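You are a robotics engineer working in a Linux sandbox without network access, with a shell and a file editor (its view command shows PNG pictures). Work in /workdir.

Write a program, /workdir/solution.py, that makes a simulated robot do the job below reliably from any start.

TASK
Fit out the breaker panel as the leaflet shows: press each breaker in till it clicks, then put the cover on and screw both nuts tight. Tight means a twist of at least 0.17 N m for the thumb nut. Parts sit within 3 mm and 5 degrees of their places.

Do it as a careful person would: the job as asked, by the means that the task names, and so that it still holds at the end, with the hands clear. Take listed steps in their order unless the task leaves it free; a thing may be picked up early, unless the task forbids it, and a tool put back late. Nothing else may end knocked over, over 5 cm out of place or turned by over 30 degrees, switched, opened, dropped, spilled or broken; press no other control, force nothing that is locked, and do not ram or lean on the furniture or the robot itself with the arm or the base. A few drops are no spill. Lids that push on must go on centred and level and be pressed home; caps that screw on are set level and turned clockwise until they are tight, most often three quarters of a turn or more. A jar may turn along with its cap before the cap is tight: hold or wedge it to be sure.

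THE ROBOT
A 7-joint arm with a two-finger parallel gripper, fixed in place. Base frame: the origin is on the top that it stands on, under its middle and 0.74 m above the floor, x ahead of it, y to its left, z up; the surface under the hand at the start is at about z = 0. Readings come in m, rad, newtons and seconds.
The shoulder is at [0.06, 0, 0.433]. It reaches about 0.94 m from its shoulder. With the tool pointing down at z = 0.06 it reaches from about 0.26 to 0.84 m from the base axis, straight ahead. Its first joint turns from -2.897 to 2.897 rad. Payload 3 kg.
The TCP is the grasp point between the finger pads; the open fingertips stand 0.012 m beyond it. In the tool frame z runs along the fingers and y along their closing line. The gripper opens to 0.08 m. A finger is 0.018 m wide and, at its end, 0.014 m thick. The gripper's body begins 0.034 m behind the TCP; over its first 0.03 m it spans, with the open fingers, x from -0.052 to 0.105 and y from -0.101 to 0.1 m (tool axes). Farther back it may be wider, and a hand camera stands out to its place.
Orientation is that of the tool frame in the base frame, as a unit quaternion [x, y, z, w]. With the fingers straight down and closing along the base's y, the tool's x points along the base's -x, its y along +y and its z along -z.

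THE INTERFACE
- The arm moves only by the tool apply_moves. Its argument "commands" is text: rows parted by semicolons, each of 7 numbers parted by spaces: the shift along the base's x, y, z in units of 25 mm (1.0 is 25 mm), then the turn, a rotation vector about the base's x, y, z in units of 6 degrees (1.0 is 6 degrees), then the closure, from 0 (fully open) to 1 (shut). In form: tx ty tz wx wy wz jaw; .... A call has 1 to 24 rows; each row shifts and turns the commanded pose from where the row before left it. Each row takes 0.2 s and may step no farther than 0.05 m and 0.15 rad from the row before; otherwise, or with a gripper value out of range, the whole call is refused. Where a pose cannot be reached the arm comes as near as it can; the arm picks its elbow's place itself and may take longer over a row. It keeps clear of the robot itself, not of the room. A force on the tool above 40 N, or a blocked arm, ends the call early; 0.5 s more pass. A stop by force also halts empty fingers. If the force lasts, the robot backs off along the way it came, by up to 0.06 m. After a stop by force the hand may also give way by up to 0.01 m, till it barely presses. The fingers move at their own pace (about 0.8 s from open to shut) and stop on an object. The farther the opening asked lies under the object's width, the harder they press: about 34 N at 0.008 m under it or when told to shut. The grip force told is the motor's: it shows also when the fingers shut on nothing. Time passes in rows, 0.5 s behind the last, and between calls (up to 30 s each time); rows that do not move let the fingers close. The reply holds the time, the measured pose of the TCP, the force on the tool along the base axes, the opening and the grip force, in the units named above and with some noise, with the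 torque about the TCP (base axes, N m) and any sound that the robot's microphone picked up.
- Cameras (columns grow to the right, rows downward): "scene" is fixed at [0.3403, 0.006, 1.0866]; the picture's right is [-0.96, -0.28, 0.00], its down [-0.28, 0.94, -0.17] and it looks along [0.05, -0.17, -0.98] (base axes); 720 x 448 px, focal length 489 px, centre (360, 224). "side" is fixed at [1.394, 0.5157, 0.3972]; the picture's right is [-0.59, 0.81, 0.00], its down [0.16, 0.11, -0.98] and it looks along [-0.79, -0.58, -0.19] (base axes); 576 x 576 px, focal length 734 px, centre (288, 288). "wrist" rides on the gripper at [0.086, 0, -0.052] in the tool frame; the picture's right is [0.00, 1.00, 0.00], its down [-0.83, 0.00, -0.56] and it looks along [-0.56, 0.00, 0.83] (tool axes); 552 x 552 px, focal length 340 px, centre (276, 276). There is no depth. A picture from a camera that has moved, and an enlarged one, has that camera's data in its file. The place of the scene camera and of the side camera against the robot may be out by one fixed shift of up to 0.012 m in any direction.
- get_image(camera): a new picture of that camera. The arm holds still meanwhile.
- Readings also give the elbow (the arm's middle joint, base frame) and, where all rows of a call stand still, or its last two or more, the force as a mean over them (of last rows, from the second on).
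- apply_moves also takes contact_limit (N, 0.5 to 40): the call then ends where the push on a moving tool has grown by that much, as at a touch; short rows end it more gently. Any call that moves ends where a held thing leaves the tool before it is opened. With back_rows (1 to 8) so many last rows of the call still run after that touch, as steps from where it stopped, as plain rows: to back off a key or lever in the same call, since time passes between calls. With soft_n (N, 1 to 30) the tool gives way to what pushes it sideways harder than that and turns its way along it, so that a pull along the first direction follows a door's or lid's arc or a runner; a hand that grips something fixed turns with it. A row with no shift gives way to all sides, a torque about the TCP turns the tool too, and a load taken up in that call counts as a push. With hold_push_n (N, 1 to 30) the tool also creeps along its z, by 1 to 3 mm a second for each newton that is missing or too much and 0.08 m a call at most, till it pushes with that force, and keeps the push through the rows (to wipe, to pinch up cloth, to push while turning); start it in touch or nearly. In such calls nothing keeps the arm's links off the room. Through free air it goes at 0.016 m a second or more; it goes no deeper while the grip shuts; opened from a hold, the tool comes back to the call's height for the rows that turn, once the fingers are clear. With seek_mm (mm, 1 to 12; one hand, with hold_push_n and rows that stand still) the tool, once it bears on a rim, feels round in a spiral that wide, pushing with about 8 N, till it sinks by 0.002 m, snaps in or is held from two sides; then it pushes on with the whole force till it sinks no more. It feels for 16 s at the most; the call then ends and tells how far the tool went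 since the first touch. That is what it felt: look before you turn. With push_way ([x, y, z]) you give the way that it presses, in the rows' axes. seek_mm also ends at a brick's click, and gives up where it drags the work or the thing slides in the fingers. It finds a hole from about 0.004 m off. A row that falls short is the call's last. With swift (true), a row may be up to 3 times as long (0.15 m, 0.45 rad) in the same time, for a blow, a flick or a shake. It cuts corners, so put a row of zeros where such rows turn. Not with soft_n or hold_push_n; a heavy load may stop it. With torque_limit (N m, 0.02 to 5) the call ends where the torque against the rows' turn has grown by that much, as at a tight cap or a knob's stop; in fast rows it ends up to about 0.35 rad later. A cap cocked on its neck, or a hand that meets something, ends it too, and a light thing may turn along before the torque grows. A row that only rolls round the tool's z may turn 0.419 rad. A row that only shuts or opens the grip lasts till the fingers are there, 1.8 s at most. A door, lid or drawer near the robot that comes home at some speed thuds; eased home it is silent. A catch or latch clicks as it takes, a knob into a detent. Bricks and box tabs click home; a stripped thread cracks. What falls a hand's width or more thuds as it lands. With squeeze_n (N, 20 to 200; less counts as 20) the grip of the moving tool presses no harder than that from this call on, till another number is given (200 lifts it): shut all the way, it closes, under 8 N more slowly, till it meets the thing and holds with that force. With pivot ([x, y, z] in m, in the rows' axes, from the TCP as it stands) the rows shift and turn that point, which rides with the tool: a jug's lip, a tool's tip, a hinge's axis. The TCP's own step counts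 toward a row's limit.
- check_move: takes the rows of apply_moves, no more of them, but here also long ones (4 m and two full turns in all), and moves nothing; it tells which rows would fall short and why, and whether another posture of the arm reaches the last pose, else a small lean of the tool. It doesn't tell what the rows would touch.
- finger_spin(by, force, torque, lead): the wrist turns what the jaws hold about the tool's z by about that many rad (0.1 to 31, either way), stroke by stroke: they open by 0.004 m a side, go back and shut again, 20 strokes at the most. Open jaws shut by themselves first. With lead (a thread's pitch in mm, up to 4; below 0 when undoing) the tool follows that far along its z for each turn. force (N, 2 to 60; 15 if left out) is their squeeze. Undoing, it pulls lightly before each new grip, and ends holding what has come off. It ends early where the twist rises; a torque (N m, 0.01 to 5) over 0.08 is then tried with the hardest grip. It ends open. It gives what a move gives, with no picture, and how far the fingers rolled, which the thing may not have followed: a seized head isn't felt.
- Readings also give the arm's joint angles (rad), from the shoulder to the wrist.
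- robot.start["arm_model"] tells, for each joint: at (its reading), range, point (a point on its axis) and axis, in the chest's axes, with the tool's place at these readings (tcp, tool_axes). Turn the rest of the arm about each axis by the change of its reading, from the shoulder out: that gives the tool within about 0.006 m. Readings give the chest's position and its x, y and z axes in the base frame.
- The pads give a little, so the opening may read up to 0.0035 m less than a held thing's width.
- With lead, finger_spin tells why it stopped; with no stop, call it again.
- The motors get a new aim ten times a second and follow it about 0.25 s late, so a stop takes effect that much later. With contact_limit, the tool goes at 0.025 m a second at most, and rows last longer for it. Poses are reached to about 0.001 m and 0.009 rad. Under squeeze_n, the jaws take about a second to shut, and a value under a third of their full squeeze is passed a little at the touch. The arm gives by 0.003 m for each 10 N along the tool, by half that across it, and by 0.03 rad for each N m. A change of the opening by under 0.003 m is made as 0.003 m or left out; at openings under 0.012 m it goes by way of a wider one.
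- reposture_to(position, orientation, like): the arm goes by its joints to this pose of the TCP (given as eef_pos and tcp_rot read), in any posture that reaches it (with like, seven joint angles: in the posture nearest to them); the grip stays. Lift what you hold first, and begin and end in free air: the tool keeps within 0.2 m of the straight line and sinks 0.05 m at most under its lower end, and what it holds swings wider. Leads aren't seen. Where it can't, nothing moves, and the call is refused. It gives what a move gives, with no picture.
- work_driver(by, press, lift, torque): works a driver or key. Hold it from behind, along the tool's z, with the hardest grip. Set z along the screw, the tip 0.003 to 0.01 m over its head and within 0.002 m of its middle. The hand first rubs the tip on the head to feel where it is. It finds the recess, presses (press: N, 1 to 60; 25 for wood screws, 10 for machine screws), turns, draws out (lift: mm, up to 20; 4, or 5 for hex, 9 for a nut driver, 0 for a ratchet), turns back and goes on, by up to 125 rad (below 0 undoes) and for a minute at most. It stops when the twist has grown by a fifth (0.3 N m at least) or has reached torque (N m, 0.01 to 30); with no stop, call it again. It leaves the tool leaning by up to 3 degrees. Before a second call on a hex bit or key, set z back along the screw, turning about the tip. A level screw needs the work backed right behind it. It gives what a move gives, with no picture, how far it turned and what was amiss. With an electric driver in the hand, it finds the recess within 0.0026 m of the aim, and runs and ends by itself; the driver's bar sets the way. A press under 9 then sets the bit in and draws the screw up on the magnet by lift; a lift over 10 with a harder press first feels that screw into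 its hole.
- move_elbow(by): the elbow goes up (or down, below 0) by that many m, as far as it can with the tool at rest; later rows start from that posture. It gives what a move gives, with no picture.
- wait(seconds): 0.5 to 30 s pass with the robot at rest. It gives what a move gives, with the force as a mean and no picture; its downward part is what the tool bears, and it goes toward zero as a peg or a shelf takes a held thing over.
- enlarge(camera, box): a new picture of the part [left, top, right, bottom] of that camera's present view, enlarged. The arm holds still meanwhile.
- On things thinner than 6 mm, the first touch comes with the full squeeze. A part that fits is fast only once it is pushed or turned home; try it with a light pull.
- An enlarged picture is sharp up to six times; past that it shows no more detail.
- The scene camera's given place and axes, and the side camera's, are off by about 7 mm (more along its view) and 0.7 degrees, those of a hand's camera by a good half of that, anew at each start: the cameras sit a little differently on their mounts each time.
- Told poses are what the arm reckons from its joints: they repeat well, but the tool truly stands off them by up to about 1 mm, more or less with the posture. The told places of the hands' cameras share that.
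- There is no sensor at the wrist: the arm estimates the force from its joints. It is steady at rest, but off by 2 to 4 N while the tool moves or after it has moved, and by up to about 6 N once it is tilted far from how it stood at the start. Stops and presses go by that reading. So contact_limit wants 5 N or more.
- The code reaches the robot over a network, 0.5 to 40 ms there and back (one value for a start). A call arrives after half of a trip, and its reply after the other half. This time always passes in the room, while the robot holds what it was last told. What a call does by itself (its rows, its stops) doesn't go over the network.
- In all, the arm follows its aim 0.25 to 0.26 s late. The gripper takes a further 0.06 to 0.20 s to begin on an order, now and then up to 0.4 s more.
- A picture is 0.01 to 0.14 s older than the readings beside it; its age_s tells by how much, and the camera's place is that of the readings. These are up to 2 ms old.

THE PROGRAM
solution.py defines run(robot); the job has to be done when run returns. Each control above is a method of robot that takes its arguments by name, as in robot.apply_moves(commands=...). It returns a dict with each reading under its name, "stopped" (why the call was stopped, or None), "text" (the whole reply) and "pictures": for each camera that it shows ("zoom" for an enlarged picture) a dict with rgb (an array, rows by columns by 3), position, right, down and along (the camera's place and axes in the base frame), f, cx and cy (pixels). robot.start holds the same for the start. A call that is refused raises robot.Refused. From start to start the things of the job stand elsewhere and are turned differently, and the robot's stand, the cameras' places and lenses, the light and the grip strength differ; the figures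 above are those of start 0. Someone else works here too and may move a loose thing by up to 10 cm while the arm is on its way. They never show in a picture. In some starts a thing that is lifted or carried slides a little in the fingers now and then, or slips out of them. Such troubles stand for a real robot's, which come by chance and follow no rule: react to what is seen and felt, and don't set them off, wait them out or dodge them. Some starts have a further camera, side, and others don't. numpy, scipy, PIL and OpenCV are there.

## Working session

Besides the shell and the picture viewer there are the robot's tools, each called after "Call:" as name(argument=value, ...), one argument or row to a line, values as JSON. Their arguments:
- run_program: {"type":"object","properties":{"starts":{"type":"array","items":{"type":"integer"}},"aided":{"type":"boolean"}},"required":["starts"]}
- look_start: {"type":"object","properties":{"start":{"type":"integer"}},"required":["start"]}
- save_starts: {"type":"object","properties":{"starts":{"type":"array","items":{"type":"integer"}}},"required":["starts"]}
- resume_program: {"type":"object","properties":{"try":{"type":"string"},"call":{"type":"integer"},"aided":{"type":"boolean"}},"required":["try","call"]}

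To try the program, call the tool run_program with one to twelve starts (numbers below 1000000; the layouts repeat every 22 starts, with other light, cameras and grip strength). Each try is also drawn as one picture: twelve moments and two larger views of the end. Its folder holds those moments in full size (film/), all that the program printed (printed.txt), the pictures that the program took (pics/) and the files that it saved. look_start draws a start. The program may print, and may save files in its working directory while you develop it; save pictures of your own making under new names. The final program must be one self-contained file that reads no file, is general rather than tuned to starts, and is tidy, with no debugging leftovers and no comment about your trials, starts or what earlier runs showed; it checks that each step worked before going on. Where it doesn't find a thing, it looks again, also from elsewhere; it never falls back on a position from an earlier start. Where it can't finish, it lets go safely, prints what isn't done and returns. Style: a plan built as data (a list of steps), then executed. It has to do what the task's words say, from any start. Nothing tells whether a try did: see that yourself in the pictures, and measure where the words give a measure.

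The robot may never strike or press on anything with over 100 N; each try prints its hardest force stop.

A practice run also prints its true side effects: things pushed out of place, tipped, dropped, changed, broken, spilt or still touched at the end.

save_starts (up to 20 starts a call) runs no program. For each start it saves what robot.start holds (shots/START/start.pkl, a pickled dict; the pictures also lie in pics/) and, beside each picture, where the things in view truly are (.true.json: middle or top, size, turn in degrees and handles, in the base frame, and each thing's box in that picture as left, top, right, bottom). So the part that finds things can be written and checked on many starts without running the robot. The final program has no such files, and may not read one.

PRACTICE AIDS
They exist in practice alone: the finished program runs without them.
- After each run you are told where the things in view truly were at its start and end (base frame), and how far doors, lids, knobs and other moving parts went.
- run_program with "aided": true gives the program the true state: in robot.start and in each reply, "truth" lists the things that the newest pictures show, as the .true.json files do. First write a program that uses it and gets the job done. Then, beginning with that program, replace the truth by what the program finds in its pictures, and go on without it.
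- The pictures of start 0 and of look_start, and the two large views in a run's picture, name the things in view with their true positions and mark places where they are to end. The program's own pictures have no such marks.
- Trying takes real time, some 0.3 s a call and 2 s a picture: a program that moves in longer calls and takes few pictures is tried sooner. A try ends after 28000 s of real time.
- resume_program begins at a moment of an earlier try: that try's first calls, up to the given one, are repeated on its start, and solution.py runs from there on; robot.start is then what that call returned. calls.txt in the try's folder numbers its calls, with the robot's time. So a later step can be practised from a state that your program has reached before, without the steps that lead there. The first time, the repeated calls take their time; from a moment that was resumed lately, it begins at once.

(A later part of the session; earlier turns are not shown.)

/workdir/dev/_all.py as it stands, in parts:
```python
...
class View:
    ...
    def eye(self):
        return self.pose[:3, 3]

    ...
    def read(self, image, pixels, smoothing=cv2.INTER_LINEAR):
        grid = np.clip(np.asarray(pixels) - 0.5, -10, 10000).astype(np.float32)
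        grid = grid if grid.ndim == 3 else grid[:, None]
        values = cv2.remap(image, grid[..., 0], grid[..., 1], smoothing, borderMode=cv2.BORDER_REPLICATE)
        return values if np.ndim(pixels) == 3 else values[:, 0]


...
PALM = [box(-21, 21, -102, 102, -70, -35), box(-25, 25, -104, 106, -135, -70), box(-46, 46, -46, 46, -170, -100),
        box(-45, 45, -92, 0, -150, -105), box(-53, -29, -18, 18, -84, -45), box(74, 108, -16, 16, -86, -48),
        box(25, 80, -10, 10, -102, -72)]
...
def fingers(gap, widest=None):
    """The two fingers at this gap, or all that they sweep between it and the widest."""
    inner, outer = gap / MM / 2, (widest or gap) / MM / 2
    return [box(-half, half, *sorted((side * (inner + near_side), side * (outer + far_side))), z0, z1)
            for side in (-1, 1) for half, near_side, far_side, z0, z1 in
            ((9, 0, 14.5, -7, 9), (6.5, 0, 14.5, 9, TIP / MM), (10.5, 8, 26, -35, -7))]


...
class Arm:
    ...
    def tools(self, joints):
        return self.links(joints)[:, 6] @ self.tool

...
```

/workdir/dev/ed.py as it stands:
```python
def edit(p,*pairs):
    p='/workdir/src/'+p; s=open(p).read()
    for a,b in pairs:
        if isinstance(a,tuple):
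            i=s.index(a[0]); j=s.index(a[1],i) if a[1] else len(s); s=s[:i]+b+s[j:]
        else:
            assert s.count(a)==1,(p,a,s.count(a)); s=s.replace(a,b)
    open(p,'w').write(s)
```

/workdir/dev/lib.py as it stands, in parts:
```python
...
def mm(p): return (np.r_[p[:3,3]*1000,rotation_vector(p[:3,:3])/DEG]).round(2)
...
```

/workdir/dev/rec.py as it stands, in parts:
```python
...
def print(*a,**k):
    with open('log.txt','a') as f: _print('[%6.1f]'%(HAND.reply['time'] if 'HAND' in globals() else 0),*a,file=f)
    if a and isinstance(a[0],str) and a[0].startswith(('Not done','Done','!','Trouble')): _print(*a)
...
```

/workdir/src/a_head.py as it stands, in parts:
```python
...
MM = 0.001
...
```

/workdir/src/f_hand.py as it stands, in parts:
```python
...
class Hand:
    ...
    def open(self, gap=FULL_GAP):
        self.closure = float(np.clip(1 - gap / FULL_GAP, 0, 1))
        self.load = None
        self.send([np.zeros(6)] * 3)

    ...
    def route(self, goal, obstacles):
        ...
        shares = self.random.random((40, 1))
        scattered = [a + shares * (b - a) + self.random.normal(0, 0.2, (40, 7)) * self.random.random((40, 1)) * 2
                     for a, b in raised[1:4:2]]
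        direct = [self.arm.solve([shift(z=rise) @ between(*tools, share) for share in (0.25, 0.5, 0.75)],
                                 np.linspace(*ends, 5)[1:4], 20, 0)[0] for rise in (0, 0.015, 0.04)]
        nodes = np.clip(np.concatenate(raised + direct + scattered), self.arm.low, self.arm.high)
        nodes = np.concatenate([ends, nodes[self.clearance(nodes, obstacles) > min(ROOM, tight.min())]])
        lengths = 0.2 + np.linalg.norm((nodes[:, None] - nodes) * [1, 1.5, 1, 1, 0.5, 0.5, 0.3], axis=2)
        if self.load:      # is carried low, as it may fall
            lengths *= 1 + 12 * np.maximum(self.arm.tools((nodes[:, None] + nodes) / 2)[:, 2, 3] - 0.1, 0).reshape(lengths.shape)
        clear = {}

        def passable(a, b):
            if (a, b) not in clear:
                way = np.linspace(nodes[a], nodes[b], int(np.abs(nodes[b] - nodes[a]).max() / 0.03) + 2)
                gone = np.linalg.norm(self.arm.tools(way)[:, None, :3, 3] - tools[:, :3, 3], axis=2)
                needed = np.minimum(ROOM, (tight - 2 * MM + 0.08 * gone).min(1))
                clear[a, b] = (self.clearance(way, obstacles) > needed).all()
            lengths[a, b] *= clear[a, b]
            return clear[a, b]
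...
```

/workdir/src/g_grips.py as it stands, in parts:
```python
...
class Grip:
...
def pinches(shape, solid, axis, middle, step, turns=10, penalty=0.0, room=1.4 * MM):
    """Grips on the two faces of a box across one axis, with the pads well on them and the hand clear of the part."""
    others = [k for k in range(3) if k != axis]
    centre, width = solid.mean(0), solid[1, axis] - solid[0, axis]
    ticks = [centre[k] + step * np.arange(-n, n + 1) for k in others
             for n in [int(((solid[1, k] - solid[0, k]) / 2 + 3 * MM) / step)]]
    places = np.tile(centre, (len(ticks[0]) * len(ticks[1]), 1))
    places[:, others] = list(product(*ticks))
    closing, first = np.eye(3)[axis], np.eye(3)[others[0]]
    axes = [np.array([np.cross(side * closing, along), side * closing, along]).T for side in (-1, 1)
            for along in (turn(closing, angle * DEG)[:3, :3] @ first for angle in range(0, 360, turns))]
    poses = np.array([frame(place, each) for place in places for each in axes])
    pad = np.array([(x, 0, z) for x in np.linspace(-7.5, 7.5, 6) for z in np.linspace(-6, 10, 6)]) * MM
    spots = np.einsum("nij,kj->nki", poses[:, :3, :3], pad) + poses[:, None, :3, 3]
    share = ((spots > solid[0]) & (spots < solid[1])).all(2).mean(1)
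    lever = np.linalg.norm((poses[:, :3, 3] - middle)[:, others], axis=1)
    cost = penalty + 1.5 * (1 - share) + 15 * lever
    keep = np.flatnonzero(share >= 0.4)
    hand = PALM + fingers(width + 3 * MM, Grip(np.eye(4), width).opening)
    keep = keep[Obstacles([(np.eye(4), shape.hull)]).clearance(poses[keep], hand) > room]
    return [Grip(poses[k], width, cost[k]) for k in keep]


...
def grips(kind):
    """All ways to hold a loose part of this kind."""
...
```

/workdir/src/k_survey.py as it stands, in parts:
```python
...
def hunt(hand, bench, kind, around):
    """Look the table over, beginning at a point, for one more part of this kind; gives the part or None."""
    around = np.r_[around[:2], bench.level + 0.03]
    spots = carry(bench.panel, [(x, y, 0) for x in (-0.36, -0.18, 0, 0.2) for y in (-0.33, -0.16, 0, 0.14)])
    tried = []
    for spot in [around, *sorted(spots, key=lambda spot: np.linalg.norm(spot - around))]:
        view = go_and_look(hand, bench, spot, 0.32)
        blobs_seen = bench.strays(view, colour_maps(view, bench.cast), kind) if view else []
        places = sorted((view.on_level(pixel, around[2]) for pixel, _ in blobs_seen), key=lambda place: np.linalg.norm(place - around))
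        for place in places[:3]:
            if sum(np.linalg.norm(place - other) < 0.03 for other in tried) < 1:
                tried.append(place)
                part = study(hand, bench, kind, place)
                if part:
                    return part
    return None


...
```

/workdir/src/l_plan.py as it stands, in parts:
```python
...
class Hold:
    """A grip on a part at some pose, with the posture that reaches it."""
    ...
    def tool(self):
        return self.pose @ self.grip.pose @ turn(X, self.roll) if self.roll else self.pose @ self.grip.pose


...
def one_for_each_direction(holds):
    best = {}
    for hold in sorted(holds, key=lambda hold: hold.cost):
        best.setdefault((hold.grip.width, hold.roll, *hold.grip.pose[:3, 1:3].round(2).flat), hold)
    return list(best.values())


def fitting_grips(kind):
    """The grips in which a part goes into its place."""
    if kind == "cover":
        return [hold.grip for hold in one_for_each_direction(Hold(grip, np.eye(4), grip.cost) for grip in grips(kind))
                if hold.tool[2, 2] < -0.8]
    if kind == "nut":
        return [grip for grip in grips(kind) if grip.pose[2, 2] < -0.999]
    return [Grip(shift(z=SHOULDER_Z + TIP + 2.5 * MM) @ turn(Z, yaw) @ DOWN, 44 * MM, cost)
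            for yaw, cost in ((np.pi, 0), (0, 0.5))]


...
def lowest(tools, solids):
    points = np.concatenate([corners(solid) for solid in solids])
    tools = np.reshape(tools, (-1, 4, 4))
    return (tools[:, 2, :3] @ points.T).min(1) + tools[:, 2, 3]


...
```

```bash
cd /workdir && cat src/m_carry.py src/n_fit.py src/z_run.py
```

```text
# ---------------------------------------------------------------- taking and setting down

def posture_near(hand, tool, joints):
    return hand.arm.solve(tool, joints, 30, 0)[0][0]


def regard_load(hand):
    """Look at what is held and bring its place in the fingers up to date."""
    view, load = hand.look(), hand.load
    views, shape = [view.within(hand.pose)], load.part.shape
    # The flat cover tells little of its tilt, so that is kept unless the cover has clearly slid.
    deep, tilt = (0.6 * MM, 0.4 * DEG) if load.part.kind == "cover" else (5 * MM, 2 * DEG)
    found = fit(views, shape, load.pose, np.array([4 * MM, 1 * MM, deep, tilt, tilt, 1.5 * DEG]), reach=1.7 * MM)
    if found.support < 0.85:
        slack = np.array([8 * MM, 1 * MM, 8 * MM, 1.5 * DEG, 8 * DEG, 1.5 * DEG])
        slid = best_fit(fit(views, shape, shift(x * MM, 0, z * MM) @ turn(Y, angle * DEG) @ load.pose, slack, reach=3 * MM)
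                        for x, z in ((0, 0), (0, 4), (0, 8), (0, -3), (4, 1), (-4, 1)) for angle in (-16, -7, 0, 7, 16))
        dbg('  slid?', found.support, slid.support, mm(slid.pose @ inverse(load.pose))) if slid.support > found.support + 0.08 else None
        found = slid if slid.support > found.support + 0.08 else found
    dbg('  in hand v', _count[0], found.support, found.points, mm(found.pose @ inverse(load.pose)), 'gap', hand.gap, hand.force)
    if found.support < 0.45:
        raise Trouble(f"the {load.part.kind} part can't be made out between the fingers")
    load.pose = found.pose
    return view


def way_up(hand, bench):
    """The shift, straight up if it may be, that takes the held part clear of what it lies on or among."""
    load, obstacles = hand.load, bench.obstacles(hand.load.part)
    slants = [np.zeros(2)] + [slope * np.array([np.cos(angle), np.sin(angle)]) for slope in (0.3, 0.7) for angle in np.arange(8) * np.pi / 4]
    choice = []
    for slant in slants:
        shifts = np.array([shift(*slant * rise, rise) for rise in np.arange(5, 125, 5) * MM])
        room = np.minimum(obstacles.clearance(shifts @ hand.pose, load.part.shape.hull, load.pose),
                          obstacles.clearance(shifts @ hand.pose, PALM + fingers(hand.gap)))
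        end = min(np.flatnonzero((room > LOAD_ROOM) & (shifts[:, 2, 3] > LIFT - MM)), default=len(shifts) - 1)
        choice.append((min(room[:end + 1].min(), -1 * MM) - 2 * MM * np.linalg.norm(slant), shifts[end]))
    return max(choice, key=lambda entry: entry[0])[1]


def pick(hand, bench, part, hold):
    """Take and lift the part, unless a look from close by shows that the hold no longer suits."""
    grip = hold.grip
    dbg('pick', part.kind, 'w', grip.width, 'lean', np.arccos(min(1, -hold.tool[2, 2])) / DEG, 'cost', hold.cost, 'play', grip.play, 'roll', hold.roll, 'at', part.middle, 'astray' * part.astray)
    hand.open(grip.opening)
    hand.travel(posture_near(hand, hold.tool @ shift(z=-HOVER), hold.joints), bench.obstacles())
    observe(hand, bench)
    dbg('  hover v', _count[0], part.seen == bench.pictures, part.quality, mm(inverse(hold.pose) @ part.pose))
    if part.seen < bench.pictures:
        look_again(hand, bench, part)
        return False
    tool = replace(hold, pose=part.pose).tool
    if not near(part.pose, hold.pose, 4 * MM, 5 * DEG) or bench.obstacles(part, table=False).clearance(tool, grip.hand)[0] < 0:
        return False
    hand.move(tool @ shift(z=-HOVER))
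    if hand.move(tool, 5 * MM, contact_limit=10):
        hand.move(tool @ shift(z=-HOVER))
        raise Lost(part, "was not reached, as the hand met something")
    hand.shut()
    dbg('  shut', hand.gap, hand.reply['gripper_force'], hand.force, mm(inverse(tool) @ hand.pose))
    if abs(hand.gap + 1 * MM - grip.width) > 3 * MM:
        hand.open(grip.opening)
        hand.move(tool @ shift(z=-HOVER))
        raise Lost(part, "is not between the fingers")
    hand.load = Load(part, inverse(grip.pose), Hold(grip, part.pose, hold.cost, hand.joints))
    if part.kind == "cover" and not bench.cover_rest:
        bench.cover_rest = [(part.pose, [COVER_REST])]
    lift = way_up(hand, bench)
    dbg('  lift', lift[:3, 3]) if lift[2, 3] > 0.051 or lift[0, 3] or lift[1, 3] else None
    if hand.move(lift @ tool, stride=8 * MM):
        hand.open(grip.opening)
        raise Lost(part, "does not come up")
    regard_load(hand)
    return True


def let_go(hand):
    load = hand.load
    hand.ease()
    load.part.pose = hand.pose @ load.pose
    hand.open(load.taken.grip.opening)


def put(hand, bench, hold):
    """Set the held part down."""
    part, taken = hand.load.part, hand.load.taken.pose
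    hand.travel(posture_near(hand, shift(z=LIFT) @ hold.tool, hold.joints), bench.obstacles(part))
    with suppress(Trouble):
        regard_load(hand)
    tool = hold.pose @ inverse(hand.load.pose)
    hand.move(shift(z=LIFT) @ tool)
    if hand.lower(shift(z=5 * MM) @ tool, 4 * MM) > 6 * MM:
        bench.bumps.append((levelled(hold.pose), [box(-30, 30, -30, 30, 0, 50)]))
        raise Trouble(f"something is in the way of setting the {part.kind} part down")
    hand.move(shift(z=-2.5 * MM) @ tool, 1.5 * MM, contact_limit=5)
    dbg('  put', (hand.pose - tool)[:3, 3] / MM, hand.force)
    let_go(hand)
    part.pose, part.astray = hold.pose, part.astray and hold.pose is taken
    hand.move(hand.pose @ shift(z=-HOVER))
    if part.astray or part.kind == "nut" and hold.pose[2, 2] < 0.99:
        look_again(hand, bench, part)
        return
    observe(hand, bench)
    dbg('  stands v', _count[0], part.seen == bench.pictures, part.quality, mm(inverse(hold.pose) @ part.pose))


def put_back(hand, bench):
    """Set the held part on a free spot if it can stand there in this grip, or else where it came from."""
    part, taken = hand.load.part, hand.load.taken
    plan = part.kind != "cover" and best_set_down(hand.arm, bench, part, [taken], rests(part.kind)[0], fitting_grips(part.kind))
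    put(hand, bench, plan[1] if plan else taken)


def fetch(hand, bench, kind, seat):
    """Get a part of this kind into the hand, held so that it can go into its seat."""
    choice, place = grips_for_seat(hand.arm, bench, kind, seat), carry(bench.panel, seat[:3, 3])
    dbg('grips for seat', [round(grip.cost, 2) for grip in choice[:6]], len(choice))
    if not choice:
        raise Trouble("its place is out of reach")
    for _ in range(12):
        if not bench.loose(kind) and not hunt(hand, bench, kind, place):
            raise Trouble(f"no loose {kind} part was found")
        intruders = bench.intruders()
        parts = sorted(intruders or bench.loose(kind), key=lambda part: np.linalg.norm(part.middle - place))
        if parts[0].kind == kind:
            move = next_move(hand.arm, bench, [part for part in parts if part.kind == kind], choice)
        else:
            move = clear_away(hand.arm, bench, [(parts[0], None)])
        if move is None:
            raise Lost(parts[0], "offers no grip within reach")
        part, hold, set_down = move
        if pick(hand, bench, part, hold):
            if set_down is None:
                return part
            put(hand, bench, set_down)
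    raise Trouble(f"the {kind} part could not be taken up")


# ---------------------------------------------------------------- fitting the parts

TWIST = 0.32      # N m asked of a thumb nut; it counts as tight from about half of that


def go_over(hand, bench, seats, held, rise):
    """Bring the tool, which holds a part at that pose, over the seat that suits the arm best; gives that seat."""
    obstacles = bench.obstacles(hand.load and hand.load.part)
    tools = np.array([bench.panel @ seat @ inverse(held) for seat in seats])
    joints, strain = hand.arm.postures(tools, obstacles, onward=[shift(z=rise) @ tools])
    best = np.argmin(strain + 0.2 * np.abs(joints[:, 6] - hand.joints[6]))
    if not np.isfinite(strain[best]):
        raise Trouble("its place is out of reach in this grip")
    hand.travel(posture_near(hand, shift(z=rise) @ tools[best], joints[best]), obstacles)
    bench.sighted = bench.panel
    return seats[best]


def line_up(hand, bench, seat, rise):
    """Bring the held part over its seat, by a fresh picture of it and the panel; gives the tool's pose at the seat."""
    view, part = regard_load(hand), hand.load.part
    blinds = [*bench.blinds(part)[2:], (hand.pose @ hand.load.pose, part.shape.solids)]
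    found = fit([view], PANEL, bench.panel, leeway(1.5 * MM, 0.15 * DEG, 0.6 * MM, 0.05 * DEG), blinds, 2 * MM)
    dbg('  panel', found.support, found.points, mm(inverse(bench.panel) @ found.pose))
    if found.support > 0.8 and found.points > 100:
        bench.sighted = found.pose
    tool = bench.sighted @ seat @ inverse(hand.load.pose)
    hand.lower(shift(z=rise) @ tool, 5 * MM)
    return tool


def height_over(hand, tool):
    return hand.pose[2, 3] - tool[2, 3]


def sits(part, goal):
    """Whether a part is within 3 mm of its place all over."""
    hull = part.shape.hull
    outline = [(0, 0, 0), (0, 0, 0.04)] if part.kind == "nut" else corners([np.min(hull, (0, 1)), np.max(hull, (0, 1))])
    return np.linalg.norm(carry(part.pose, outline) - carry(goal, outline), axis=1).max() < 3 * MM


def confirm(hand, bench, part, seat):
    """Rise with open fingers and make sure, from there or else from several sides, that the part sits in its place."""
    goal = bench.panel @ seat
    slack = leeway(3 * MM, 1e-3, 5 * MM) if part.kind == "nut" else leeway(3 * MM, 3 * DEG, 5 * MM, 3 * DEG)
    hand.move(shift(z=HOVER) @ hand.pose, contact_limit=10)
    found = search([hand.look()], part.shape, goal, slack, bench.blinds(part), (4,))
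    dbg('after', part.kind, 'v', _count[0], found.support, found.points, mm(inverse(goal) @ found.pose))
    part.pose = found.pose
    if found.support < 0.55 or not sits(part, goal):
        part = look_again(hand, bench, part)
        if not part or not sits(part, goal):
            raise Trouble("it does not sit in its place")
    part.pose, part.fitted = goal, True


def press_in(hand, bench, seat):
    """Lower the held breaker beside its neighbour and press it onto its stab; tells whether it clicked."""
    clicks = hand.clicks
    tool = line_up(hand, bench, seat @ shift(1.2 * MM * (seat[0, 3] < 3 * PITCH)), 80 * MM)
    if hand.lower(shift(z=16 * MM) @ tool, 5 * MM) > 3 * MM:
        return False
    tool = line_up(hand, bench, seat, 13 * MM)
    hand.move(shift(z=-1 * MM) @ tool, 3 * MM, contact_limit=8)
    dbg('  touch', height_over(hand, tool) / MM, hand.force)
    for _ in range(14):
        if hand.clicks > clicks or height_over(hand, tool) > 4 * MM and hand.force[2] > 10:
            break
        if hand.send([np.r_[-1.5 * MM * Z, 0, 0, 0], np.zeros(6)]):
            break
    dbg('  pressed', hand.clicks > clicks, height_over(hand, tool) / MM, hand.force)
    return hand.clicks > clicks


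def fit_breaker(hand, bench, colour, seat):
    part = fetch(hand, bench, colour, seat)
    go_over(hand, bench, [seat], hand.load.pose, 95 * MM)
    for aside in (0, 0.6 * MM, -0.6 * MM):
        if press_in(hand, bench, seat @ shift(aside)):
            let_go(hand)
            return confirm(hand, bench, part, seat)
        hand.move(shift(z=80 * MM) @ bench.panel @ seat @ inverse(hand.load.pose), 8 * MM)
    raise Trouble("the breaker did not click in")


def fit_cover(hand, bench, seat):
    """Lower the cover over the studs and the breakers onto the rim, a little to one side wherever it catches."""
    part = bench.part_in(seat)
    if part and sits(part, bench.panel @ seat):
        part.pose, part.fitted = bench.panel @ seat, True
        return
    part = fetch(hand, bench, "cover", seat)
    go_over(hand, bench, [seat], hand.load.pose, 38 * MM)
    line_up(hand, bench, seat, 26 * MM)
    for x, y in ((0, 0), (0, 0), (0, 1), (1, 0), (-1, 0), (0, -1), (1, 1), (-1, 1), (1, -1), (-1, -1), (0, 0)):
        tool = line_up(hand, bench, seat @ shift(x * MM, y * MM), 18 * MM)
        hand.move(shift(z=5 * MM) @ tool, 1 * MM, contact_limit=5)
        dbg('  lowered', x, y, height_over(hand, tool) / MM, hand.force)
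        if height_over(hand, tool) < 8 * MM:
            break
        hand.move(shift(z=7 * MM) @ hand.pose, 3 * MM)
    hand.lower(shift(z=-2 * MM) @ tool, 1.5 * MM)
    dbg('  laid', height_over(hand, tool) / MM, hand.force)
    let_go(hand)
    confirm(hand, bench, part, seat)


def all_round(seat):
    return [seat @ turn(Z, yaw * DEG) for yaw in range(0, 360, 30)]


def start_nut(hand, bench, seat):
    """Set a nut on the tip of its stud, and keep hold of it."""
    nut = fetch(hand, bench, "nut", seat)
    seat = go_over(hand, bench, all_round(seat), hand.load.pose, 38 * MM)
    line_up(hand, bench, seat, 20 * MM)
    for _ in range(3):
        tool = line_up(hand, bench, seat, 15 * MM)
        hand.move(shift(z=-2 * MM) @ tool, 1.5 * MM, contact_limit=5)
        dbg('  nut touch', height_over(hand, tool) / MM, hand.force, mm(inverse(tool) @ hand.pose))
        if height_over(hand, tool) > 9 * MM:
            hand.send([np.zeros(6)] * 3, hold_push_n=6, seek_mm=3)
            dbg('  nut sought', height_over(hand, tool) / MM, hand.force, mm(inverse(tool) @ hand.pose))
        if height_over(hand, tool) < 9 * MM:
            nut.pose, nut.fitted, hand.load = bench.panel @ seat, True, None
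            return nut
        hand.move(shift(z=10 * MM) @ hand.pose, 3 * MM)
    raise Trouble("the nut does not go onto its stud")


def spin(hand, **options):
    """Turn a nut clockwise; tells whether its twist rose to the torque asked."""
    stopped = hand.note(hand.robot.finger_spin(lead=1, **options))
    hand.closure = 1 - hand.gap / FULL_GAP
    return "twist" in (stopped or "")


def close_in(hand, stud):
    """Set the open fingers square round the nut on a stud; gives the nut's height on it, or None if it isn't seen."""
    height = np.clip(height_over(hand, stud) - NUT_GRIP, 0, 5 * MM)
    found = search([hand.look()], NUT, stud @ shift(z=height), leeway(1 * MM, 1e-3, 6 * MM), (), (3,))
    dbg('  nut at', _count[0], found.support, mm(inverse(stud) @ found.pose))
    if found.support < 0.6 or np.linalg.norm((found.pose - stud)[:2, 3]) > 3 * MM:
        return None
    hand.lower(flat(*found.pose[:2, 3], heading(-hand.pose[:3, 0]), found.pose[2, 3] + NUT_GRIP) @ DOWN, 4 * MM)
    return found.pose[2, 3] - stud[2, 3]


def fit_nut(hand, bench, seat):
    """Run a nut down its stud and twist it tight."""
    nut = bench.part_in(seat)
    if nut:
        nut.fitted = True
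        hand.open(2 * NUT_RADIUS + 12 * MM)
        go_over(hand, bench, all_round(seat), inverse(shift(z=NUT_GRIP) @ DOWN), 55 * MM)
        if close_in(hand, bench.panel @ seat) is None:
            raise Lost(nut, "is not on its stud")
    nut = nut or start_nut(hand, bench, seat)
    for _ in range(9):
        stiff = spin(hand, by=12, force=20, torque=0.1)
        height = close_in(hand, bench.panel @ seat)
        if height is None:
            raise Trouble("the nut is not seen on its stud")
        if (stiff or height < 0.8 * MM) and spin(hand, by=3, force=60, torque=TWIST):
            if height > 2.5 * MM:
                raise Trouble("the nut jams before it is down")
            return confirm(hand, bench, nut, seat)
    raise Trouble("the nut does not get tight")


# ---------------------------------------------------------------- the plan

@dataclass
class Step:
    name: str
    action: callable
    details: tuple = ()


def slots(*numbers):
    """The seat of a breaker in these slots, in the panel's frame."""
    return shift((np.mean(numbers) - 4.5) * PITCH, 0, TRAY_Z)


def stud_foot(side):
    return shift(*np.array(STUDS[side]) * MM, RIM_Z + PLATE)


PLAN = [
    Step("finding the panel and the parts", survey),
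    Step("the red breaker in slots 1 and 2", fit_breaker, ("red", slots(1, 2))),
    Step("the green breaker in slot 3", fit_breaker, ("green", slots(3))),
    Step("the blue breaker in slot 4", fit_breaker, ("blue", slots(4))),
    Step("the green breaker in slot 5", fit_breaker, ("green", slots(5))),
    Step("the yellow breaker in slots 6 and 7", fit_breaker, ("yellow", slots(6, 7))),
    Step("the blue breaker in slot 8", fit_breaker, ("blue", slots(8))),
    Step("the cover", fit_cover, (shift(z=RIM_Z),)),
    Step("the front nut", fit_nut, (stud_foot("front"),)),
    Step("the back nut", fit_nut, (stud_foot("back"),)),
]
ATTEMPTS = 8      # for each step


def withdraw(hand, bench):
    """Rise clear of the panel and the parts."""
    if hand.pose[2, 3] < bench.level + 0.13:
        hand.move(shift(z=min(0.1, bench.level + 0.17 - hand.pose[2, 3])) @ hand.pose, 5 * MM, contact_limit=12)


def set_down_here(hand, bench):
    """Lower whatever the shut fingers hold till it bears on something, and let go."""
    hand.lower(shift(z=bench.level + TIP + 3 * MM - hand.pose[2, 3]) @ hand.pose, 3 * MM)
    hand.ease()
    hand.open(hand.gap + 10 * MM)


def recover(hand, bench, trouble):
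    """Get clear, put down what is held, and look for what is lost."""
    hand.send([np.zeros(6)] * 4)
    if not hand.load and hand.closure == 1 and hand.gap > 2 * MM:
        set_down_here(hand, bench)
    withdraw(hand, bench)
    if hand.load:
        put_back(hand, bench)
    if isinstance(trouble, Lost):
        look_again(hand, bench, trouble.part)


def carry_out(hand, bench, step):
    """Do one step, starting it afresh after each trouble; tells whether it is done."""
    trouble = None
    for _ in range(ATTEMPTS):
        try:
            if trouble:
                recover(hand, bench, trouble)
            step.action(hand, bench, *step.details)
            return True
        except Exception as error:
            print(f"Trouble with {step.name}: {error}.")
            dbg('!', __import__('traceback').format_exc()) if not isinstance(error, Trouble) else None
            trouble = error
    return False


def leave(hand, bench):
    """Leave nothing in the fingers, and the hand clear of the work."""
    with suppress(Exception):
        recover(hand, bench, None)
    with suppress(Exception):
        if hand.load:
            set_down_here(hand, bench)
    with suppress(Exception):
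        withdraw(hand, bench)


def run(robot):
    hand, bench, to_do = Hand(robot), Bench(), list(PLAN)
    while to_do and carry_out(hand, bench, to_do[0]):
        to_do.pop(0)
    leave(hand, bench)
    print(f"Not done: {', '.join(step.name for step in to_do)}." if to_do else "Done: the panel is fitted out.")
```

```bash
cd /workdir && cat dev/t_plan.py && cat dev/rec.py && cat dev/lib.py | head -80 && cat dev/sumlog.py
```

```text
exec(open('/workdir/dev/w.py').read())
for s in map(int,sys.argv[1:]):
    pan,leaf,parts=W[s]; b=Bench(); b.panel=pan; b.leaflet=leaf; b.parts=[Part(k,p) for k,p in parts]; arm=Arm(start(s))
    b.footing+=[p.middle[:2] for p in b.parts]+list(carry(pan,corners(PANEL.hull[4]))[:,:2])
    print('start',s,'leaflet',mm(inverse(pan)@leaf@inverse(LEAFLET_LEAN))[[0,1,5]])
    for step in PLAN[1:]:
        kind=kind_of(step); seat=step.details[-1]
        L=b.loose(kind)
        if not L: continue
        t0=time.time(); choice=grips_for_seat(arm,b,kind,seat); txt='%-6s'%kind; part=L[0]
        for _ in range(5):
            mv=next_move(arm,b,sorted(L,key=lambda p:np.linalg.norm(p.middle-carry(pan,seat[:3,3]))),choice)
            if not mv: txt+=' STUCK'; break
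            part,a,c=mv; d='%s(%.2f,%.2f) w%d l%d c%.1f%s%s'%(part.kind[0],*carry(inverse(pan),part.middle)[:2],a.grip.width*1000,lean(a),a.cost,' TIGHT' if a.grip.play<.01 else '',' ROLL' if a.roll else '')
            if c is None: txt+=' FIT '+d; break
            part.pose=c.pose
            txt+=' [%s -> up%s l%d c%.1f dq%.1f]'%(d,'xyz'[np.abs(part.pose[2,:3]).argmax()],lean(c),c.cost,np.abs(a.joints-c.joints).max())
        part.pose=pan@seat; part.fitted=True
        print('  ',txt,'%.1fs'%(time.time()-t0))
import pickle, time
np.set_printoptions(precision=4,suppress=True,linewidth=200)
_view=Hand.view
_count=[0]
def _rec_view(self,picture):
    v=_view(self,picture)
    _count[0]+=1; v.number=_count[0]
    pickle.dump(dict(picture=dict(picture),pose=self.pose,gap=self.gap,bias=self.bias,mount=self.mount,joints=self.joints,truth=getattr(self,'_truth',None),load=self.load and (self.load.pose,self.load.part.kind,self.load.taken.grip.width),bench=getattr(self,'_bench',None) and (self._bench.panel,self._bench.leaflet,[(p.kind,p.pose,p.fitted) for p in self._bench.parts])),open('v%03d.pkl'%_count[0],'wb'))
    return v
Hand.view=_rec_view
class _Spy:
    def __init__(s,robot,hand): s._r=robot; s._h=hand
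    def __getattr__(s,n):
        a=getattr(s._r,n)
        if n in('start','Refused'): return a
        def f(**k):
            r=a(**k)
            if 'truth' in r and n in('get_image','enlarge'): s._h._truth=r['truth']
            t=r.get('text','')
            extra=[l for l in t.split('\n') if not l.startswith(('time:','eef_pos','tcp_rot','ft_force','moment','finger_gap','gripper_force','joint angles','elbow','chest','joints allow','mean force','stops so far')) and l.strip()]
            if n not in('get_image','enlarge','check_move') and (extra or r.get('stopped')): print('   [%s t=%.1f]'%(n,r.get('time',0)),' | '.join(extra),'STOPPED' if r.get('stopped') else '',r.get('ft_force'))
            return r
        return f
_init=Hand.__init__
def _rec_init(self,robot):
    _init(self,robot); self.robot=_Spy(robot,self); globals()['HAND']=self
Hand.__init__=_rec_init
_binit=Bench.__init__
def _rec_binit(self):
    _binit(self)
    if 'HAND' in globals(): HAND._bench=self
Bench.__init__=_rec_binit
_print=print
def print(*a,**k):
    with open('log.txt','a') as f: _print('[%6.1f]'%(HAND.reply['time'] if 'HAND' in globals() else 0),*a,file=f)
    if a and isinstance(a[0],str) and a[0].startswith(('Not done','Done','!','Trouble')): _print(*a)
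def mm(p): return (np.r_[p[:3,3]*1000,rotation_vector(p[:3,:3])/DEG]).round(2)
def dbg(*a): print(*[round(float(x),3) if isinstance(x,(float,np.floating)) else x for x in a])
import glob,pickle,json,os,time
import numpy as np
np.set_printoptions(precision=3,suppress=True,linewidth=200)
exec(compile(''.join(open(f).read() for f in sorted(glob.glob('/workdir/src/*.py'))),'/workdir/dev/_all.py','exec'))
open('/workdir/dev/_all.py','w').write(''.join(open(f).read() for f in sorted(glob.glob('/workdir/src/*.py'))))
def start(s): return pickle.load(open(f'/workdir/shots/{s}/start.pkl','rb'))
def truth(s):
    th={}
    for f in glob.glob(f'/workdir/shots/{s}/pics/*.true.json'):
        for t in json.load(open(f))['things']: th.setdefault((t['name'],tuple(t['centre'])),t)
    return list(th.values())
def overlay(view,items,im=None,scale=1):
    if im is None: im=cv2.resize(view.rgb[...,::-1].copy(),None,fx=scale,fy=scale,interpolation=cv2.INTER_CUBIC)
    for shape,pose in items:
        m=match_edges(view,shape,pose,2,())
        if not m: continue
        u=view.project(carry(pose,m[0]))
        for p,q,w in zip(u,m[1],m[3]):
            c=(0,255,0) if w>0.3 and np.linalg.norm(p-q)<1 else (255,0,255)
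            cv2.rectangle(im,(int(p[0]*scale),int(p[1]*scale)),(int(p[0]*scale),int(p[1]*scale)+1),c,-1)
    return im
def load(run,n):
    d=pickle.load(open(f'{run}/v{n:03d}.pkl','rb')); return d
def mkview(d,mount=None):
    v=View(d['picture']); v.told=d.get('bias',np.eye(4))@v.told; v.pose=v.told@(d['mount'] if mount is None else mount)
    v.blinds=[(d['pose'],[solid+[[-1.5*MM],[1.5*MM]] for solid in fingers(d['gap'])])]
    return v
def views_of(run): return [pickle.load(open(f,'rb')) for f in sorted(glob.glob(run+'/v*.pkl'))]
SURV={int(r.split('start')[1]):r for r in sorted(glob.glob('/workdir/runs/00[89]_start*'))}
def six(m): return np.r_[m[:3,3]*1000,rotation_vector(m[:3,:3])*1000]
def mm(p): return (np.r_[p[:3,3]*1000,rotation_vector(p[:3,:3])/DEG]).round(2)
def dbg(*a): print(*[round(float(x),3) if isinstance(x,(float,np.floating)) else x for x in a])
def bench_of(d):
    b=Bench(); b.panel=d['bench'][0]; b.leaflet=d['bench'][1]; b.parts=[Part(k,p,fitted=f) for k,p,f in d['bench'][2]]; return b
import sys,re,glob
for r in sorted(glob.glob('/workdir/runs/%s_*'%sys.argv[1]),key=lambda r:int(r.split('start')[1])):
    L=open(r+'/log.txt').read().splitlines(); print('==',r.split('/')[-1],len([l for l in L if '] pick' in l]),'picks')
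    for l in L:
        show=any(k in l for k in('Trouble','Not done','slid?','limit at 40','out of reach','heard: ','sought','Refused','blocked','left the tool')) and not ('heard: snap ' in l and '|' not in l)
        if 'hover v' in l and ('False' in l): show=True
        if 'stands v' in l and ('False' in l): show=True
        if 'missing' in l and '[]' not in l: show=True
        m=re.search(r'in hand v \d+ (\S+) \d+ \[([^\]]*)\]',l)
        if m:
            a=[abs(float(x)) for x in m[2].split()]
            if float(m[1])<.62 or max(a[:3])>1.6 or max(a[3:])>1.6: show=True
        m=re.search(r'after \w+ v \d+ (\S+) \d+ \[([^\]]*)\]',l)
        if m:
            a=[abs(float(x)) for x in m[2].split()]
            if float(m[1])<.65 or max(a[:3])>1.3 or max(a[3:])>1.3: show=True
        m=re.search(r'(nut touch|  touch|laid) (\S+)',l)
        if m and float(m[2])>{'nut touch':7,'  touch':3,'laid':1.5}[m[1]]: show=True
        if show: print(l[:int(sys.argv[2]) if len(sys.argv)>2 else 190])
```

```bash
cd /workdir && time python3 dev/t_plan.py 0 1 3 2>&1 | tail -70
```

```text
start 0 leaflet [-35.87 173.59  -1.6 ]
   red    [r(-0.08,-0.20) w44 l30 c1.5 -> upz l60 c4.8 dq3.2] FIT r(-0.11,-0.16) w44 l0 c0.0 5.5s
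   green  FIT g(-0.12,0.11) w44 l0 c0.0 0.1s
   blue   [b(0.03,-0.20) w65 l14 c1.0 -> upx l15 c3.9 dq0.4] [b(-0.05,-0.22) w44 l29 c1.4 -> upz l60 c3.4 dq3.0] FIT b(-0.05,-0.22) w44 l0 c0.1 8.1s
   green  [g(-0.34,-0.11) w44 l20 c2.1 -> upz l70 c4.6 dq3.5] FIT g(-0.05,-0.22) w44 l0 c0.2 4.2s
   yellow [y(-0.22,-0.24) w44 l30 c1.3 -> upz l60 c2.7 dq3.0] FIT y(-0.11,-0.22) w44 l0 c0.1 5.7s
   blue   [b(-0.33,0.18) w44 l4 c3.6 ROLL -> upx l0 c6.0 dq1.7] [b(-0.11,-0.22) w44 l29 c1.5 -> upz l60 c2.7 dq3.4] FIT b(-0.11,-0.22) w44 l0 c0.2 7.8s
   cover  STUCK 0.8s
   nut    FIT n(-0.23,0.03) w24 l0 c0.3 0.7s
   nut    FIT n(-0.24,-0.15) w24 l0 c0.3 0.5s
start 1 leaflet [  1.42 177.48   0.23]
   red    [r(-0.31,-0.01) w76 l29 c5.1 -> upx l30 c11.3 dq1.2] [r(-0.15,-0.21) w44 l19 c1.4 -> upz l70 c5.7 dq2.0] FIT r(0.03,-0.15) w44 l0 c0.0 3.6s
   green  [g(-0.09,0.11) w76 l14 c2.2 -> upx l15 c8.2 dq0.5] [g(-0.15,-0.21) w44 l19 c1.6 -> upz l70 c5.7 dq2.0] FIT g(0.03,-0.15) w44 l0 c0.0 3.4s
   blue   [b(-0.04,-0.24) w44 l30 c2.0 -> upz l60 c2.9 dq3.9] FIT b(-0.04,-0.22) w44 l0 c0.0 4.2s
   yellow [y(-0.20,-0.01) w65 l0 c1.0 -> upx l0 c2.9 dq1.0] [y(-0.04,-0.22) w44 l19 c1.3 -> upz l70 c2.5 dq3.4] FIT y(-0.04,-0.22) w44 l0 c0.0 6.8s
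   blue   [b(-0.28,-0.21) w76 l14 c1.7 -> upx l15 c3.6 dq1.3] [b(-0.04,-0.22) w44 l29 c1.4 -> upz l60 c2.5 dq2.7] FIT b(-0.04,-0.22) w44 l0 c0.0 5.1s
   cover  STUCK 0.0s
   nut    FIT n(-0.17,-0.12) w24 l0 c0.3 0.3s
   nut    [n(-0.14,-0.03) w24 l15 c1.9 -> upz l15 c2.4 dq0.6] FIT n(-0.06,-0.23) w24 l0 c0.3 10.0s
start 3 leaflet [-13.36 165.64  -0.87]
   red    [r(-0.32,0.04) w44 l20 c1.3 -> upz l70 c4.7 dq2.5] FIT r(-0.32,0.05) w44 l0 c0.0 0.6s
   green  [g(-0.14,-0.16) w44 l30 c1.5 -> upz l60 c4.0 dq3.6] FIT g(-0.18,-0.16) w44 l0 c0.0 3.4s
   blue   [b(-0.19,-0.01) w76 l45 c2.2 -> upz l44 c5.4 dq2.5] FIT b(-0.18,-0.16) w44 l0 c0.0 3.0s
   green  [g(-0.09,-0.28) w44 l30 c1.6 -> upz l60 c3.6 dq3.2] FIT g(-0.12,-0.22) w44 l0 c0.2 3.8s
   yellow [y(0.06,-0.20) w65 l44 c1.0 -> upx l45 c3.4 dq0.4] [y(-0.11,-0.22) w44 l29 c1.3 -> upz l60 c3.3 dq3.0] FIT y(-0.11,-0.22) w44 l0 c0.5 7.5s
   blue   [b(-0.32,-0.10) w44 l19 c1.7 -> upz l70 c3.1 dq2.6] FIT b(-0.30,-0.09) w44 l0 c0.3 3.2s
   cover  STUCK 0.0s
   nut    FIT n(-0.21,0.09) w24 l0 c0.3 0.2s
   nut    FIT n(-0.26,-0.25) w24 l0 c0.3 0.4s
real	1m29.523s
user	1m30.355s
sys	0m1.569s
```

```bash
cd /workdir && python3 - <<'E'
exec(open('dev/ed.py').read())
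edit('g_grips.py',("hand = PALM + fingers(width + 3 * MM, Grip(np.eye(4), width).opening)","hand = PALM + fingers(width + 2 * room + 0.2 * MM, Grip(np.eye(4), width).opening)"))
edit('k_survey.py',("if sum(np.linalg.norm(place - other) < 0.03 for other in tried) < 1:","if all(np.linalg.norm(place - other) > 0.03 for other in tried):"))
E
python3 - <<'E'
exec(open('/workdir/dev/w.py').read())
G=grips('cover'); print(len(G))
for g in fitting_grips('cover'): print(round(g.width,3), mm(g.pose), round(g.cost,2), round(lowest(g.pose,g.hand)[0]*1000,1))
print(len(fitting_grips('nut')),len(grips('nut')))
E
time python3 dev/t_plan.py 4 5 8 2>&1 | tail -70
```

```text
1229
0.012 [  0.   -52.    19.5  173.87  -0.    46.59] 0.32 5.9
0.012 [  0.   -52.    19.5  177.27  -0.    31.26] 0.32 6.0
0.012 [  0.   -52.    19.5  177.27   0.   -31.26] 0.32 6.0
0.012 [  0.   -52.    19.5  173.87   0.   -46.59] 0.32 5.9
0.012 [  0.  -52.   19.5   0.  150.    0. ] 0.32 5.9
0.012 [  0.  -52.   19.5   0.  160.    0. ] 0.32 6.0
0.012 [   0.   -52.    19.5   -0.  -160.    -0. ] 0.32 6.0
0.012 [   0.   -52.    19.5   -0.  -150.    -0. ] 0.32 5.9
0.012 [  0.   -52.    19.5  179.32  -0.    15.69] 0.36 6.6
0.012 [  0.  -52.   19.5 180.   -0.    0. ] 0.36 7.5
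0.012 [  0.   -52.    19.5  179.32   0.   -15.69] 0.36 6.6
0.012 [  0.  -52.   19.5   0.  170.    0. ] 0.36 6.6
0.012 [  0.  -52.   19.5   0.  180.    0. ] 0.36 7.5
0.012 [   0.   -52.    19.5   -0.  -170.    -0. ] 0.36 6.6
0.04 [   0.    -52.     19.5   116.4  -116.4    20.53] 1.74 6.0
0.04 [   0.    -52.     19.5  -116.4   116.4    20.53] 1.74 6.0
0.04 [  0.   -52.    19.5  116.4  116.4  -20.53] 1.74 6.0
0.04 [   0.    -52.     19.5  -116.4  -116.4   -20.53] 1.74 6.0
0.04 [   0.    -52.     19.5   110.4  -110.4    29.58] 1.78 5.9
0.04 [   0.    -52.     19.5   122.05 -122.05   10.68] 1.78 6.6
0.04 [   0.    -52.     19.5   127.28 -127.28    0.  ] 1.78 7.5
0.04 [   0.    -52.     19.5  -122.05  122.05   10.68] 1.78 6.6
0.04 [   0.    -52.     19.5  -110.4   110.4    29.58] 1.78 5.9
0.04 [  0.   -52.    19.5  110.4  110.4  -29.58] 1.78 5.9
0.04 [  0.   -52.    19.5  122.05 122.05 -10.68] 1.78 6.6
0.04 [  0.   -52.    19.5  127.28 127.28  -0.  ] 1.78 7.5
0.04 [   0.    -52.     19.5  -122.05 -122.05  -10.68] 1.78 6.6
0.04 [   0.    -52.     19.5  -110.4  -110.4   -29.58] 1.78 5.9
144 4032
start 4 leaflet [ 81.94 120.98 -11.12]
   red    [r(-0.24,-0.01) w44 l20 c1.3 -> upz l70 c4.4 dq2.0] FIT r(0.09,-0.26) w44 l0 c0.1 5.2s
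   green  [g(-0.21,0.11) w76 l30 c3.4 -> upz l60 c6.7 dq1.4] FIT g(0.09,-0.26) w44 l0 c0.1 2.8s
   blue   [b(-0.09,-0.22) w44 l20 c1.6 -> upz l70 c3.6 dq1.8] FIT b(-0.09,-0.27) w44 l0 c0.1 3.1s
   green  [g(-0.28,-0.18) w65 l14 c1.0 -> upx l14 c3.5 dq0.9] [g(-0.09,-0.27) w44 l29 c1.4 -> upz l60 c2.9 dq2.4] FIT g(-0.09,-0.27) w44 l0 c0.0 5.2s
   yellow [y(-0.16,-0.12) w76 l30 c1.9 -> upz l60 c3.7 dq2.4] FIT y(-0.12,-0.27) w44 l0 c0.0 4.6s
   blue   [b(-0.31,0.14) w76 l29 c3.0 -> upx l30 c5.4 dq1.9] [b(-0.12,-0.27) w44 l29 c1.4 -> upz l60 c2.3 dq2.3] FIT b(-0.12,-0.27) w44 l0 c0.0 6.4s
   cover  FIT c(0.27,-0.11) w12 l10 c0.4 1.0s
   nut    FIT n(0.01,-0.17) w24 l0 c0.3 0.2s
   nut    FIT n(-0.28,-0.28) w24 l0 c0.3 0.3s
start 5 leaflet [-49.37 158.05  -5.05]
   red    [r(-0.30,-0.04) w44 l20 c1.4 -> upz l70 c2.6 dq1.4] FIT r(-0.01,-0.29) w44 l0 c0.0 3.8s
   green  FIT g(0.04,-0.11) w44 l0 c0.0 0.1s
   blue   [b(-0.30,-0.15) w44 l20 c2.3 -> upz l70 c3.5 dq1.4] FIT b(-0.01,-0.29) w44 l0 c0.0 4.1s
   green  [g(-0.25,-0.29) w44 l20 c1.8 -> upz l70 c3.0 dq2.8] FIT g(-0.01,-0.29) w44 l0 c0.0 3.7s
   yellow [y(-0.17,-0.08) w44 l30 c1.6 -> upz l60 c2.8 dq2.5] FIT y(-0.01,-0.29) w44 l0 c0.0 3.1s
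   blue   [b(-0.33,0.10) w65 l29 c1.6 -> upx l29 c3.9 dq3.1] [b(-0.01,-0.29) w44 l29 c1.5 -> upz l60 c2.3 dq3.5] FIT b(-0.01,-0.29) w44 l0 c0.0 6.3s
   cover  FIT c(0.22,-0.08) w12 l29 c0.4 0.4s
   nut    FIT n(-0.12,-0.17) w24 l0 c0.3 0.2s
   nut    [n(-0.10,0.10) w24 l15 c1.1 -> upz l15 c1.8 dq0.6] FIT n(-0.11,-0.22) w24 l0 c0.3 14.2s
start 8 leaflet [-76.23 178.28   1.25]
   red    FIT r(-0.32,-0.01) w44 l0 c0.0 0.1s
   green  [g(-0.32,-0.17) w76 l30 c3.0 -> upz l60 c5.1 dq1.9] FIT g(0.00,-0.22) w44 l0 c0.0 3.0s
   blue   [b(-0.19,-0.06) w65 l15 c1.0 -> upx l15 c3.1 dq0.7] [b(0.00,-0.22) w44 l29 c1.4 -> upz l60 c2.7 dq3.0] FIT b(0.00,-0.22) w44 l0 c0.0 7.2s
   green  [g(-0.15,0.10) w65 l14 c1.0 -> upx l15 c3.4 dq1.1] [g(0.02,-0.22) w44 l29 c1.4 -> upz l60 c2.5 dq3.1] FIT g(0.02,-0.22) w44 l0 c0.0 7.4s
   yellow [y(-0.18,-0.21) w44 l30 c2.2 -> upz l60 c3.0 dq1.4] FIT y(-0.16,-0.21) w44 l0 c0.0 4.7s
   blue   [b(-0.32,0.10) w52 l29 c2.7 -> upx l29 c4.9 dq1.5] [b(-0.16,-0.21) w44 l29 c1.4 -> upz l60 c2.2 dq2.1] FIT b(-0.16,-0.21) w44 l0 c0.0 8.5s
   cover  FIT c(0.26,-0.08) w12 l29 c0.4 0.7s
   nut    FIT n(-0.25,0.02) w24 l0 c0.3 0.6s
   nut    [n(0.09,0.12) w24 l15 c0.8 -> upz l15 c1.5 dq0.8] FIT n(-0.02,-0.23) w24 l0 c0.3 17.5s
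real	1m55.135s
user	1m55.390s
sys	0m2.074s
```

```bash
cd /workdir && python3 - <<'E'
exec(open('dev/ed.py').read())
edit('l_plan.py',("""        return [hold.grip for hold in one_for_each_direction(Hold(grip, np.eye(4), grip.cost) for grip in grips(kind))
                if hold.tool[2, 2] < -0.8]
""","""        holds = one_for_each_direction(Hold(grip, np.eye(4), grip.cost) for grip in grips(kind) if grip.pose[2, 2] < -0.8)
        return [replace(hold.grip, cost=hold.cost + 4 * (1 + hold.tool[2, 2])) for hold in holds]
"""))
edit('f_hand.py',("""        if self.load:      # is carried low, as it may fall
            lengths *= 1 + 12 * np.maximum(self.arm.tools((nodes[:, None] + nodes) / 2)[:, 2, 3] - 0.1, 0).reshape(lengths.shape)
""","""        if self.load:      # is carried low, as it may fall
            heights = self.arm.tools((nodes[:, None] + nodes) / 2)[:, 2, 3].reshape(lengths.shape)
            lengths *= 1 + 12 * np.maximum(heights - 0.1, 0)
"""))
E
cat dev/t_hand.py; cat dev/w.py; python3 dev/build.py rec
```

```text
exec(open('/workdir/dev/lib.py').read())
import sys
def tiers(views,shape,pose):
    a=fit(views,shape,pose,np.array([2*MM,1*MM,.6*MM,.5*DEG,.4*DEG,1.5*DEG]),(),1.5*MM)
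    b=fit(views,shape,pose,np.array([5*MM,1*MM,5*MM,1.5*DEG,3*DEG,1.5*DEG]),(),2*MM)
    c=fit(views,shape,pose,np.array([5*MM,1*MM,5*MM,1.5*DEG,3*DEG,1.5*DEG]),(),4*MM)
    slack = np.array([8 * MM, 1 * MM, 8 * MM, 1.5 * DEG, 8 * DEG, 1.5 * DEG])
    s=best_fit(fit(views, shape, shift(x * MM, 0, z * MM) @ turn(Y, angle * DEG) @ pose, slack,(),2.5*MM)
                        for x, z in ((0, 0), (0, 4), (0, -3), (4, 1), (-4, 1)) for angle in (-16, -7, 0, 7, 16))
    return a,b,c,s
for run in sys.argv[2:]:
    V=views_of('runs/'+run); print(run,len(V)); pose=None; last=-9
    for n,d in enumerate(V,1):
        if d['load'] and d['load'][1] in sys.argv[1].split(','):
            if n!=last+1: pose=d['load'][0]; first=pose; print(' new',d['load'][1],d['load'][2])
            last=n
            v=mkview(d).within(d['pose']); T=tiers([v],SHAPES[d['load'][1]],pose)
            print('  ',n,' | '.join('%.2f %s'%(f.support,' '.join('%.1f'%x for x in mm(f.pose@inverse(first)))) for f in T))
            best=T[0]
            for f,m in zip(T[1:],(.04,.06,.08)):
                if f.support>best.support+m: best=f
            pose=best.pose
exec(open('/workdir/dev/lib.py').read())
import sys
W=pickle.load(open('dev/worlds.pkl','rb'))
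def lean(h): return np.degrees(np.arccos(min(1,-h.tool[2,2])))
def kind_of(step): return step.details[0] if len(step.details)==2 else 'cover' if step.action is fit_cover else 'nut'
def world(s,upto):
    pan,leaf,parts=W[s]; b=Bench(); b.panel=pan; b.leaflet=leaf; b.parts=[Part(k,p) for k,p in parts]; arm=Arm(start(s))
    b.footing+=[p.middle[:2] for p in b.parts]+list(carry(pan,corners(PANEL.hull[4]))[:,:2])
    for step in PLAN[1:upto]:
        L=b.loose(kind_of(step))
        if L: L[0].pose=pan@step.details[-1]; L[0].fitted=True
    return arm,b,b.loose(kind_of(PLAN[upto]))[0]
def plot(b,extra=(),name='v/a.png',pts=()):
    im=np.full((700,900,3),255,np.uint8); back=inverse(b.panel)
    def px(p): q=carry(back,p); return np.c_[450+q[...,0]*1000,330-q[...,1]*1000].astype(np.int32)
    for pose,solids,c in [(np.eye(4),FIXTURES[2:4],(90,90,90)),(b.panel,PANEL.hull,(0,0,0)),(b.leaflet,LEAFLET.solids,(200,150,0))]+[(p.pose,p.shape.hull,dict(red=(0,0,255),green=(0,160,0),blue=(255,0,0),yellow=(0,200,220),nut=(0,120,200),cover=(128,128,128))[p.kind]) for p in b.parts]+list(extra):
        for s in solids: cv2.polylines(im,[cv2.convexHull(px(carry(pose,corners(s))))],True,c,1)
    for r in (.3,.5,.7,.85): cv2.circle(im,tuple(int(x) for x in px(np.array([[.06,0,0]]))[0]),int(r*1000),(220,220,220),1)
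    for p in pts: cv2.circle(im,tuple(int(x) for x in px(np.array([p]))[0]),3,(255,0,255),-1)
    return im
```

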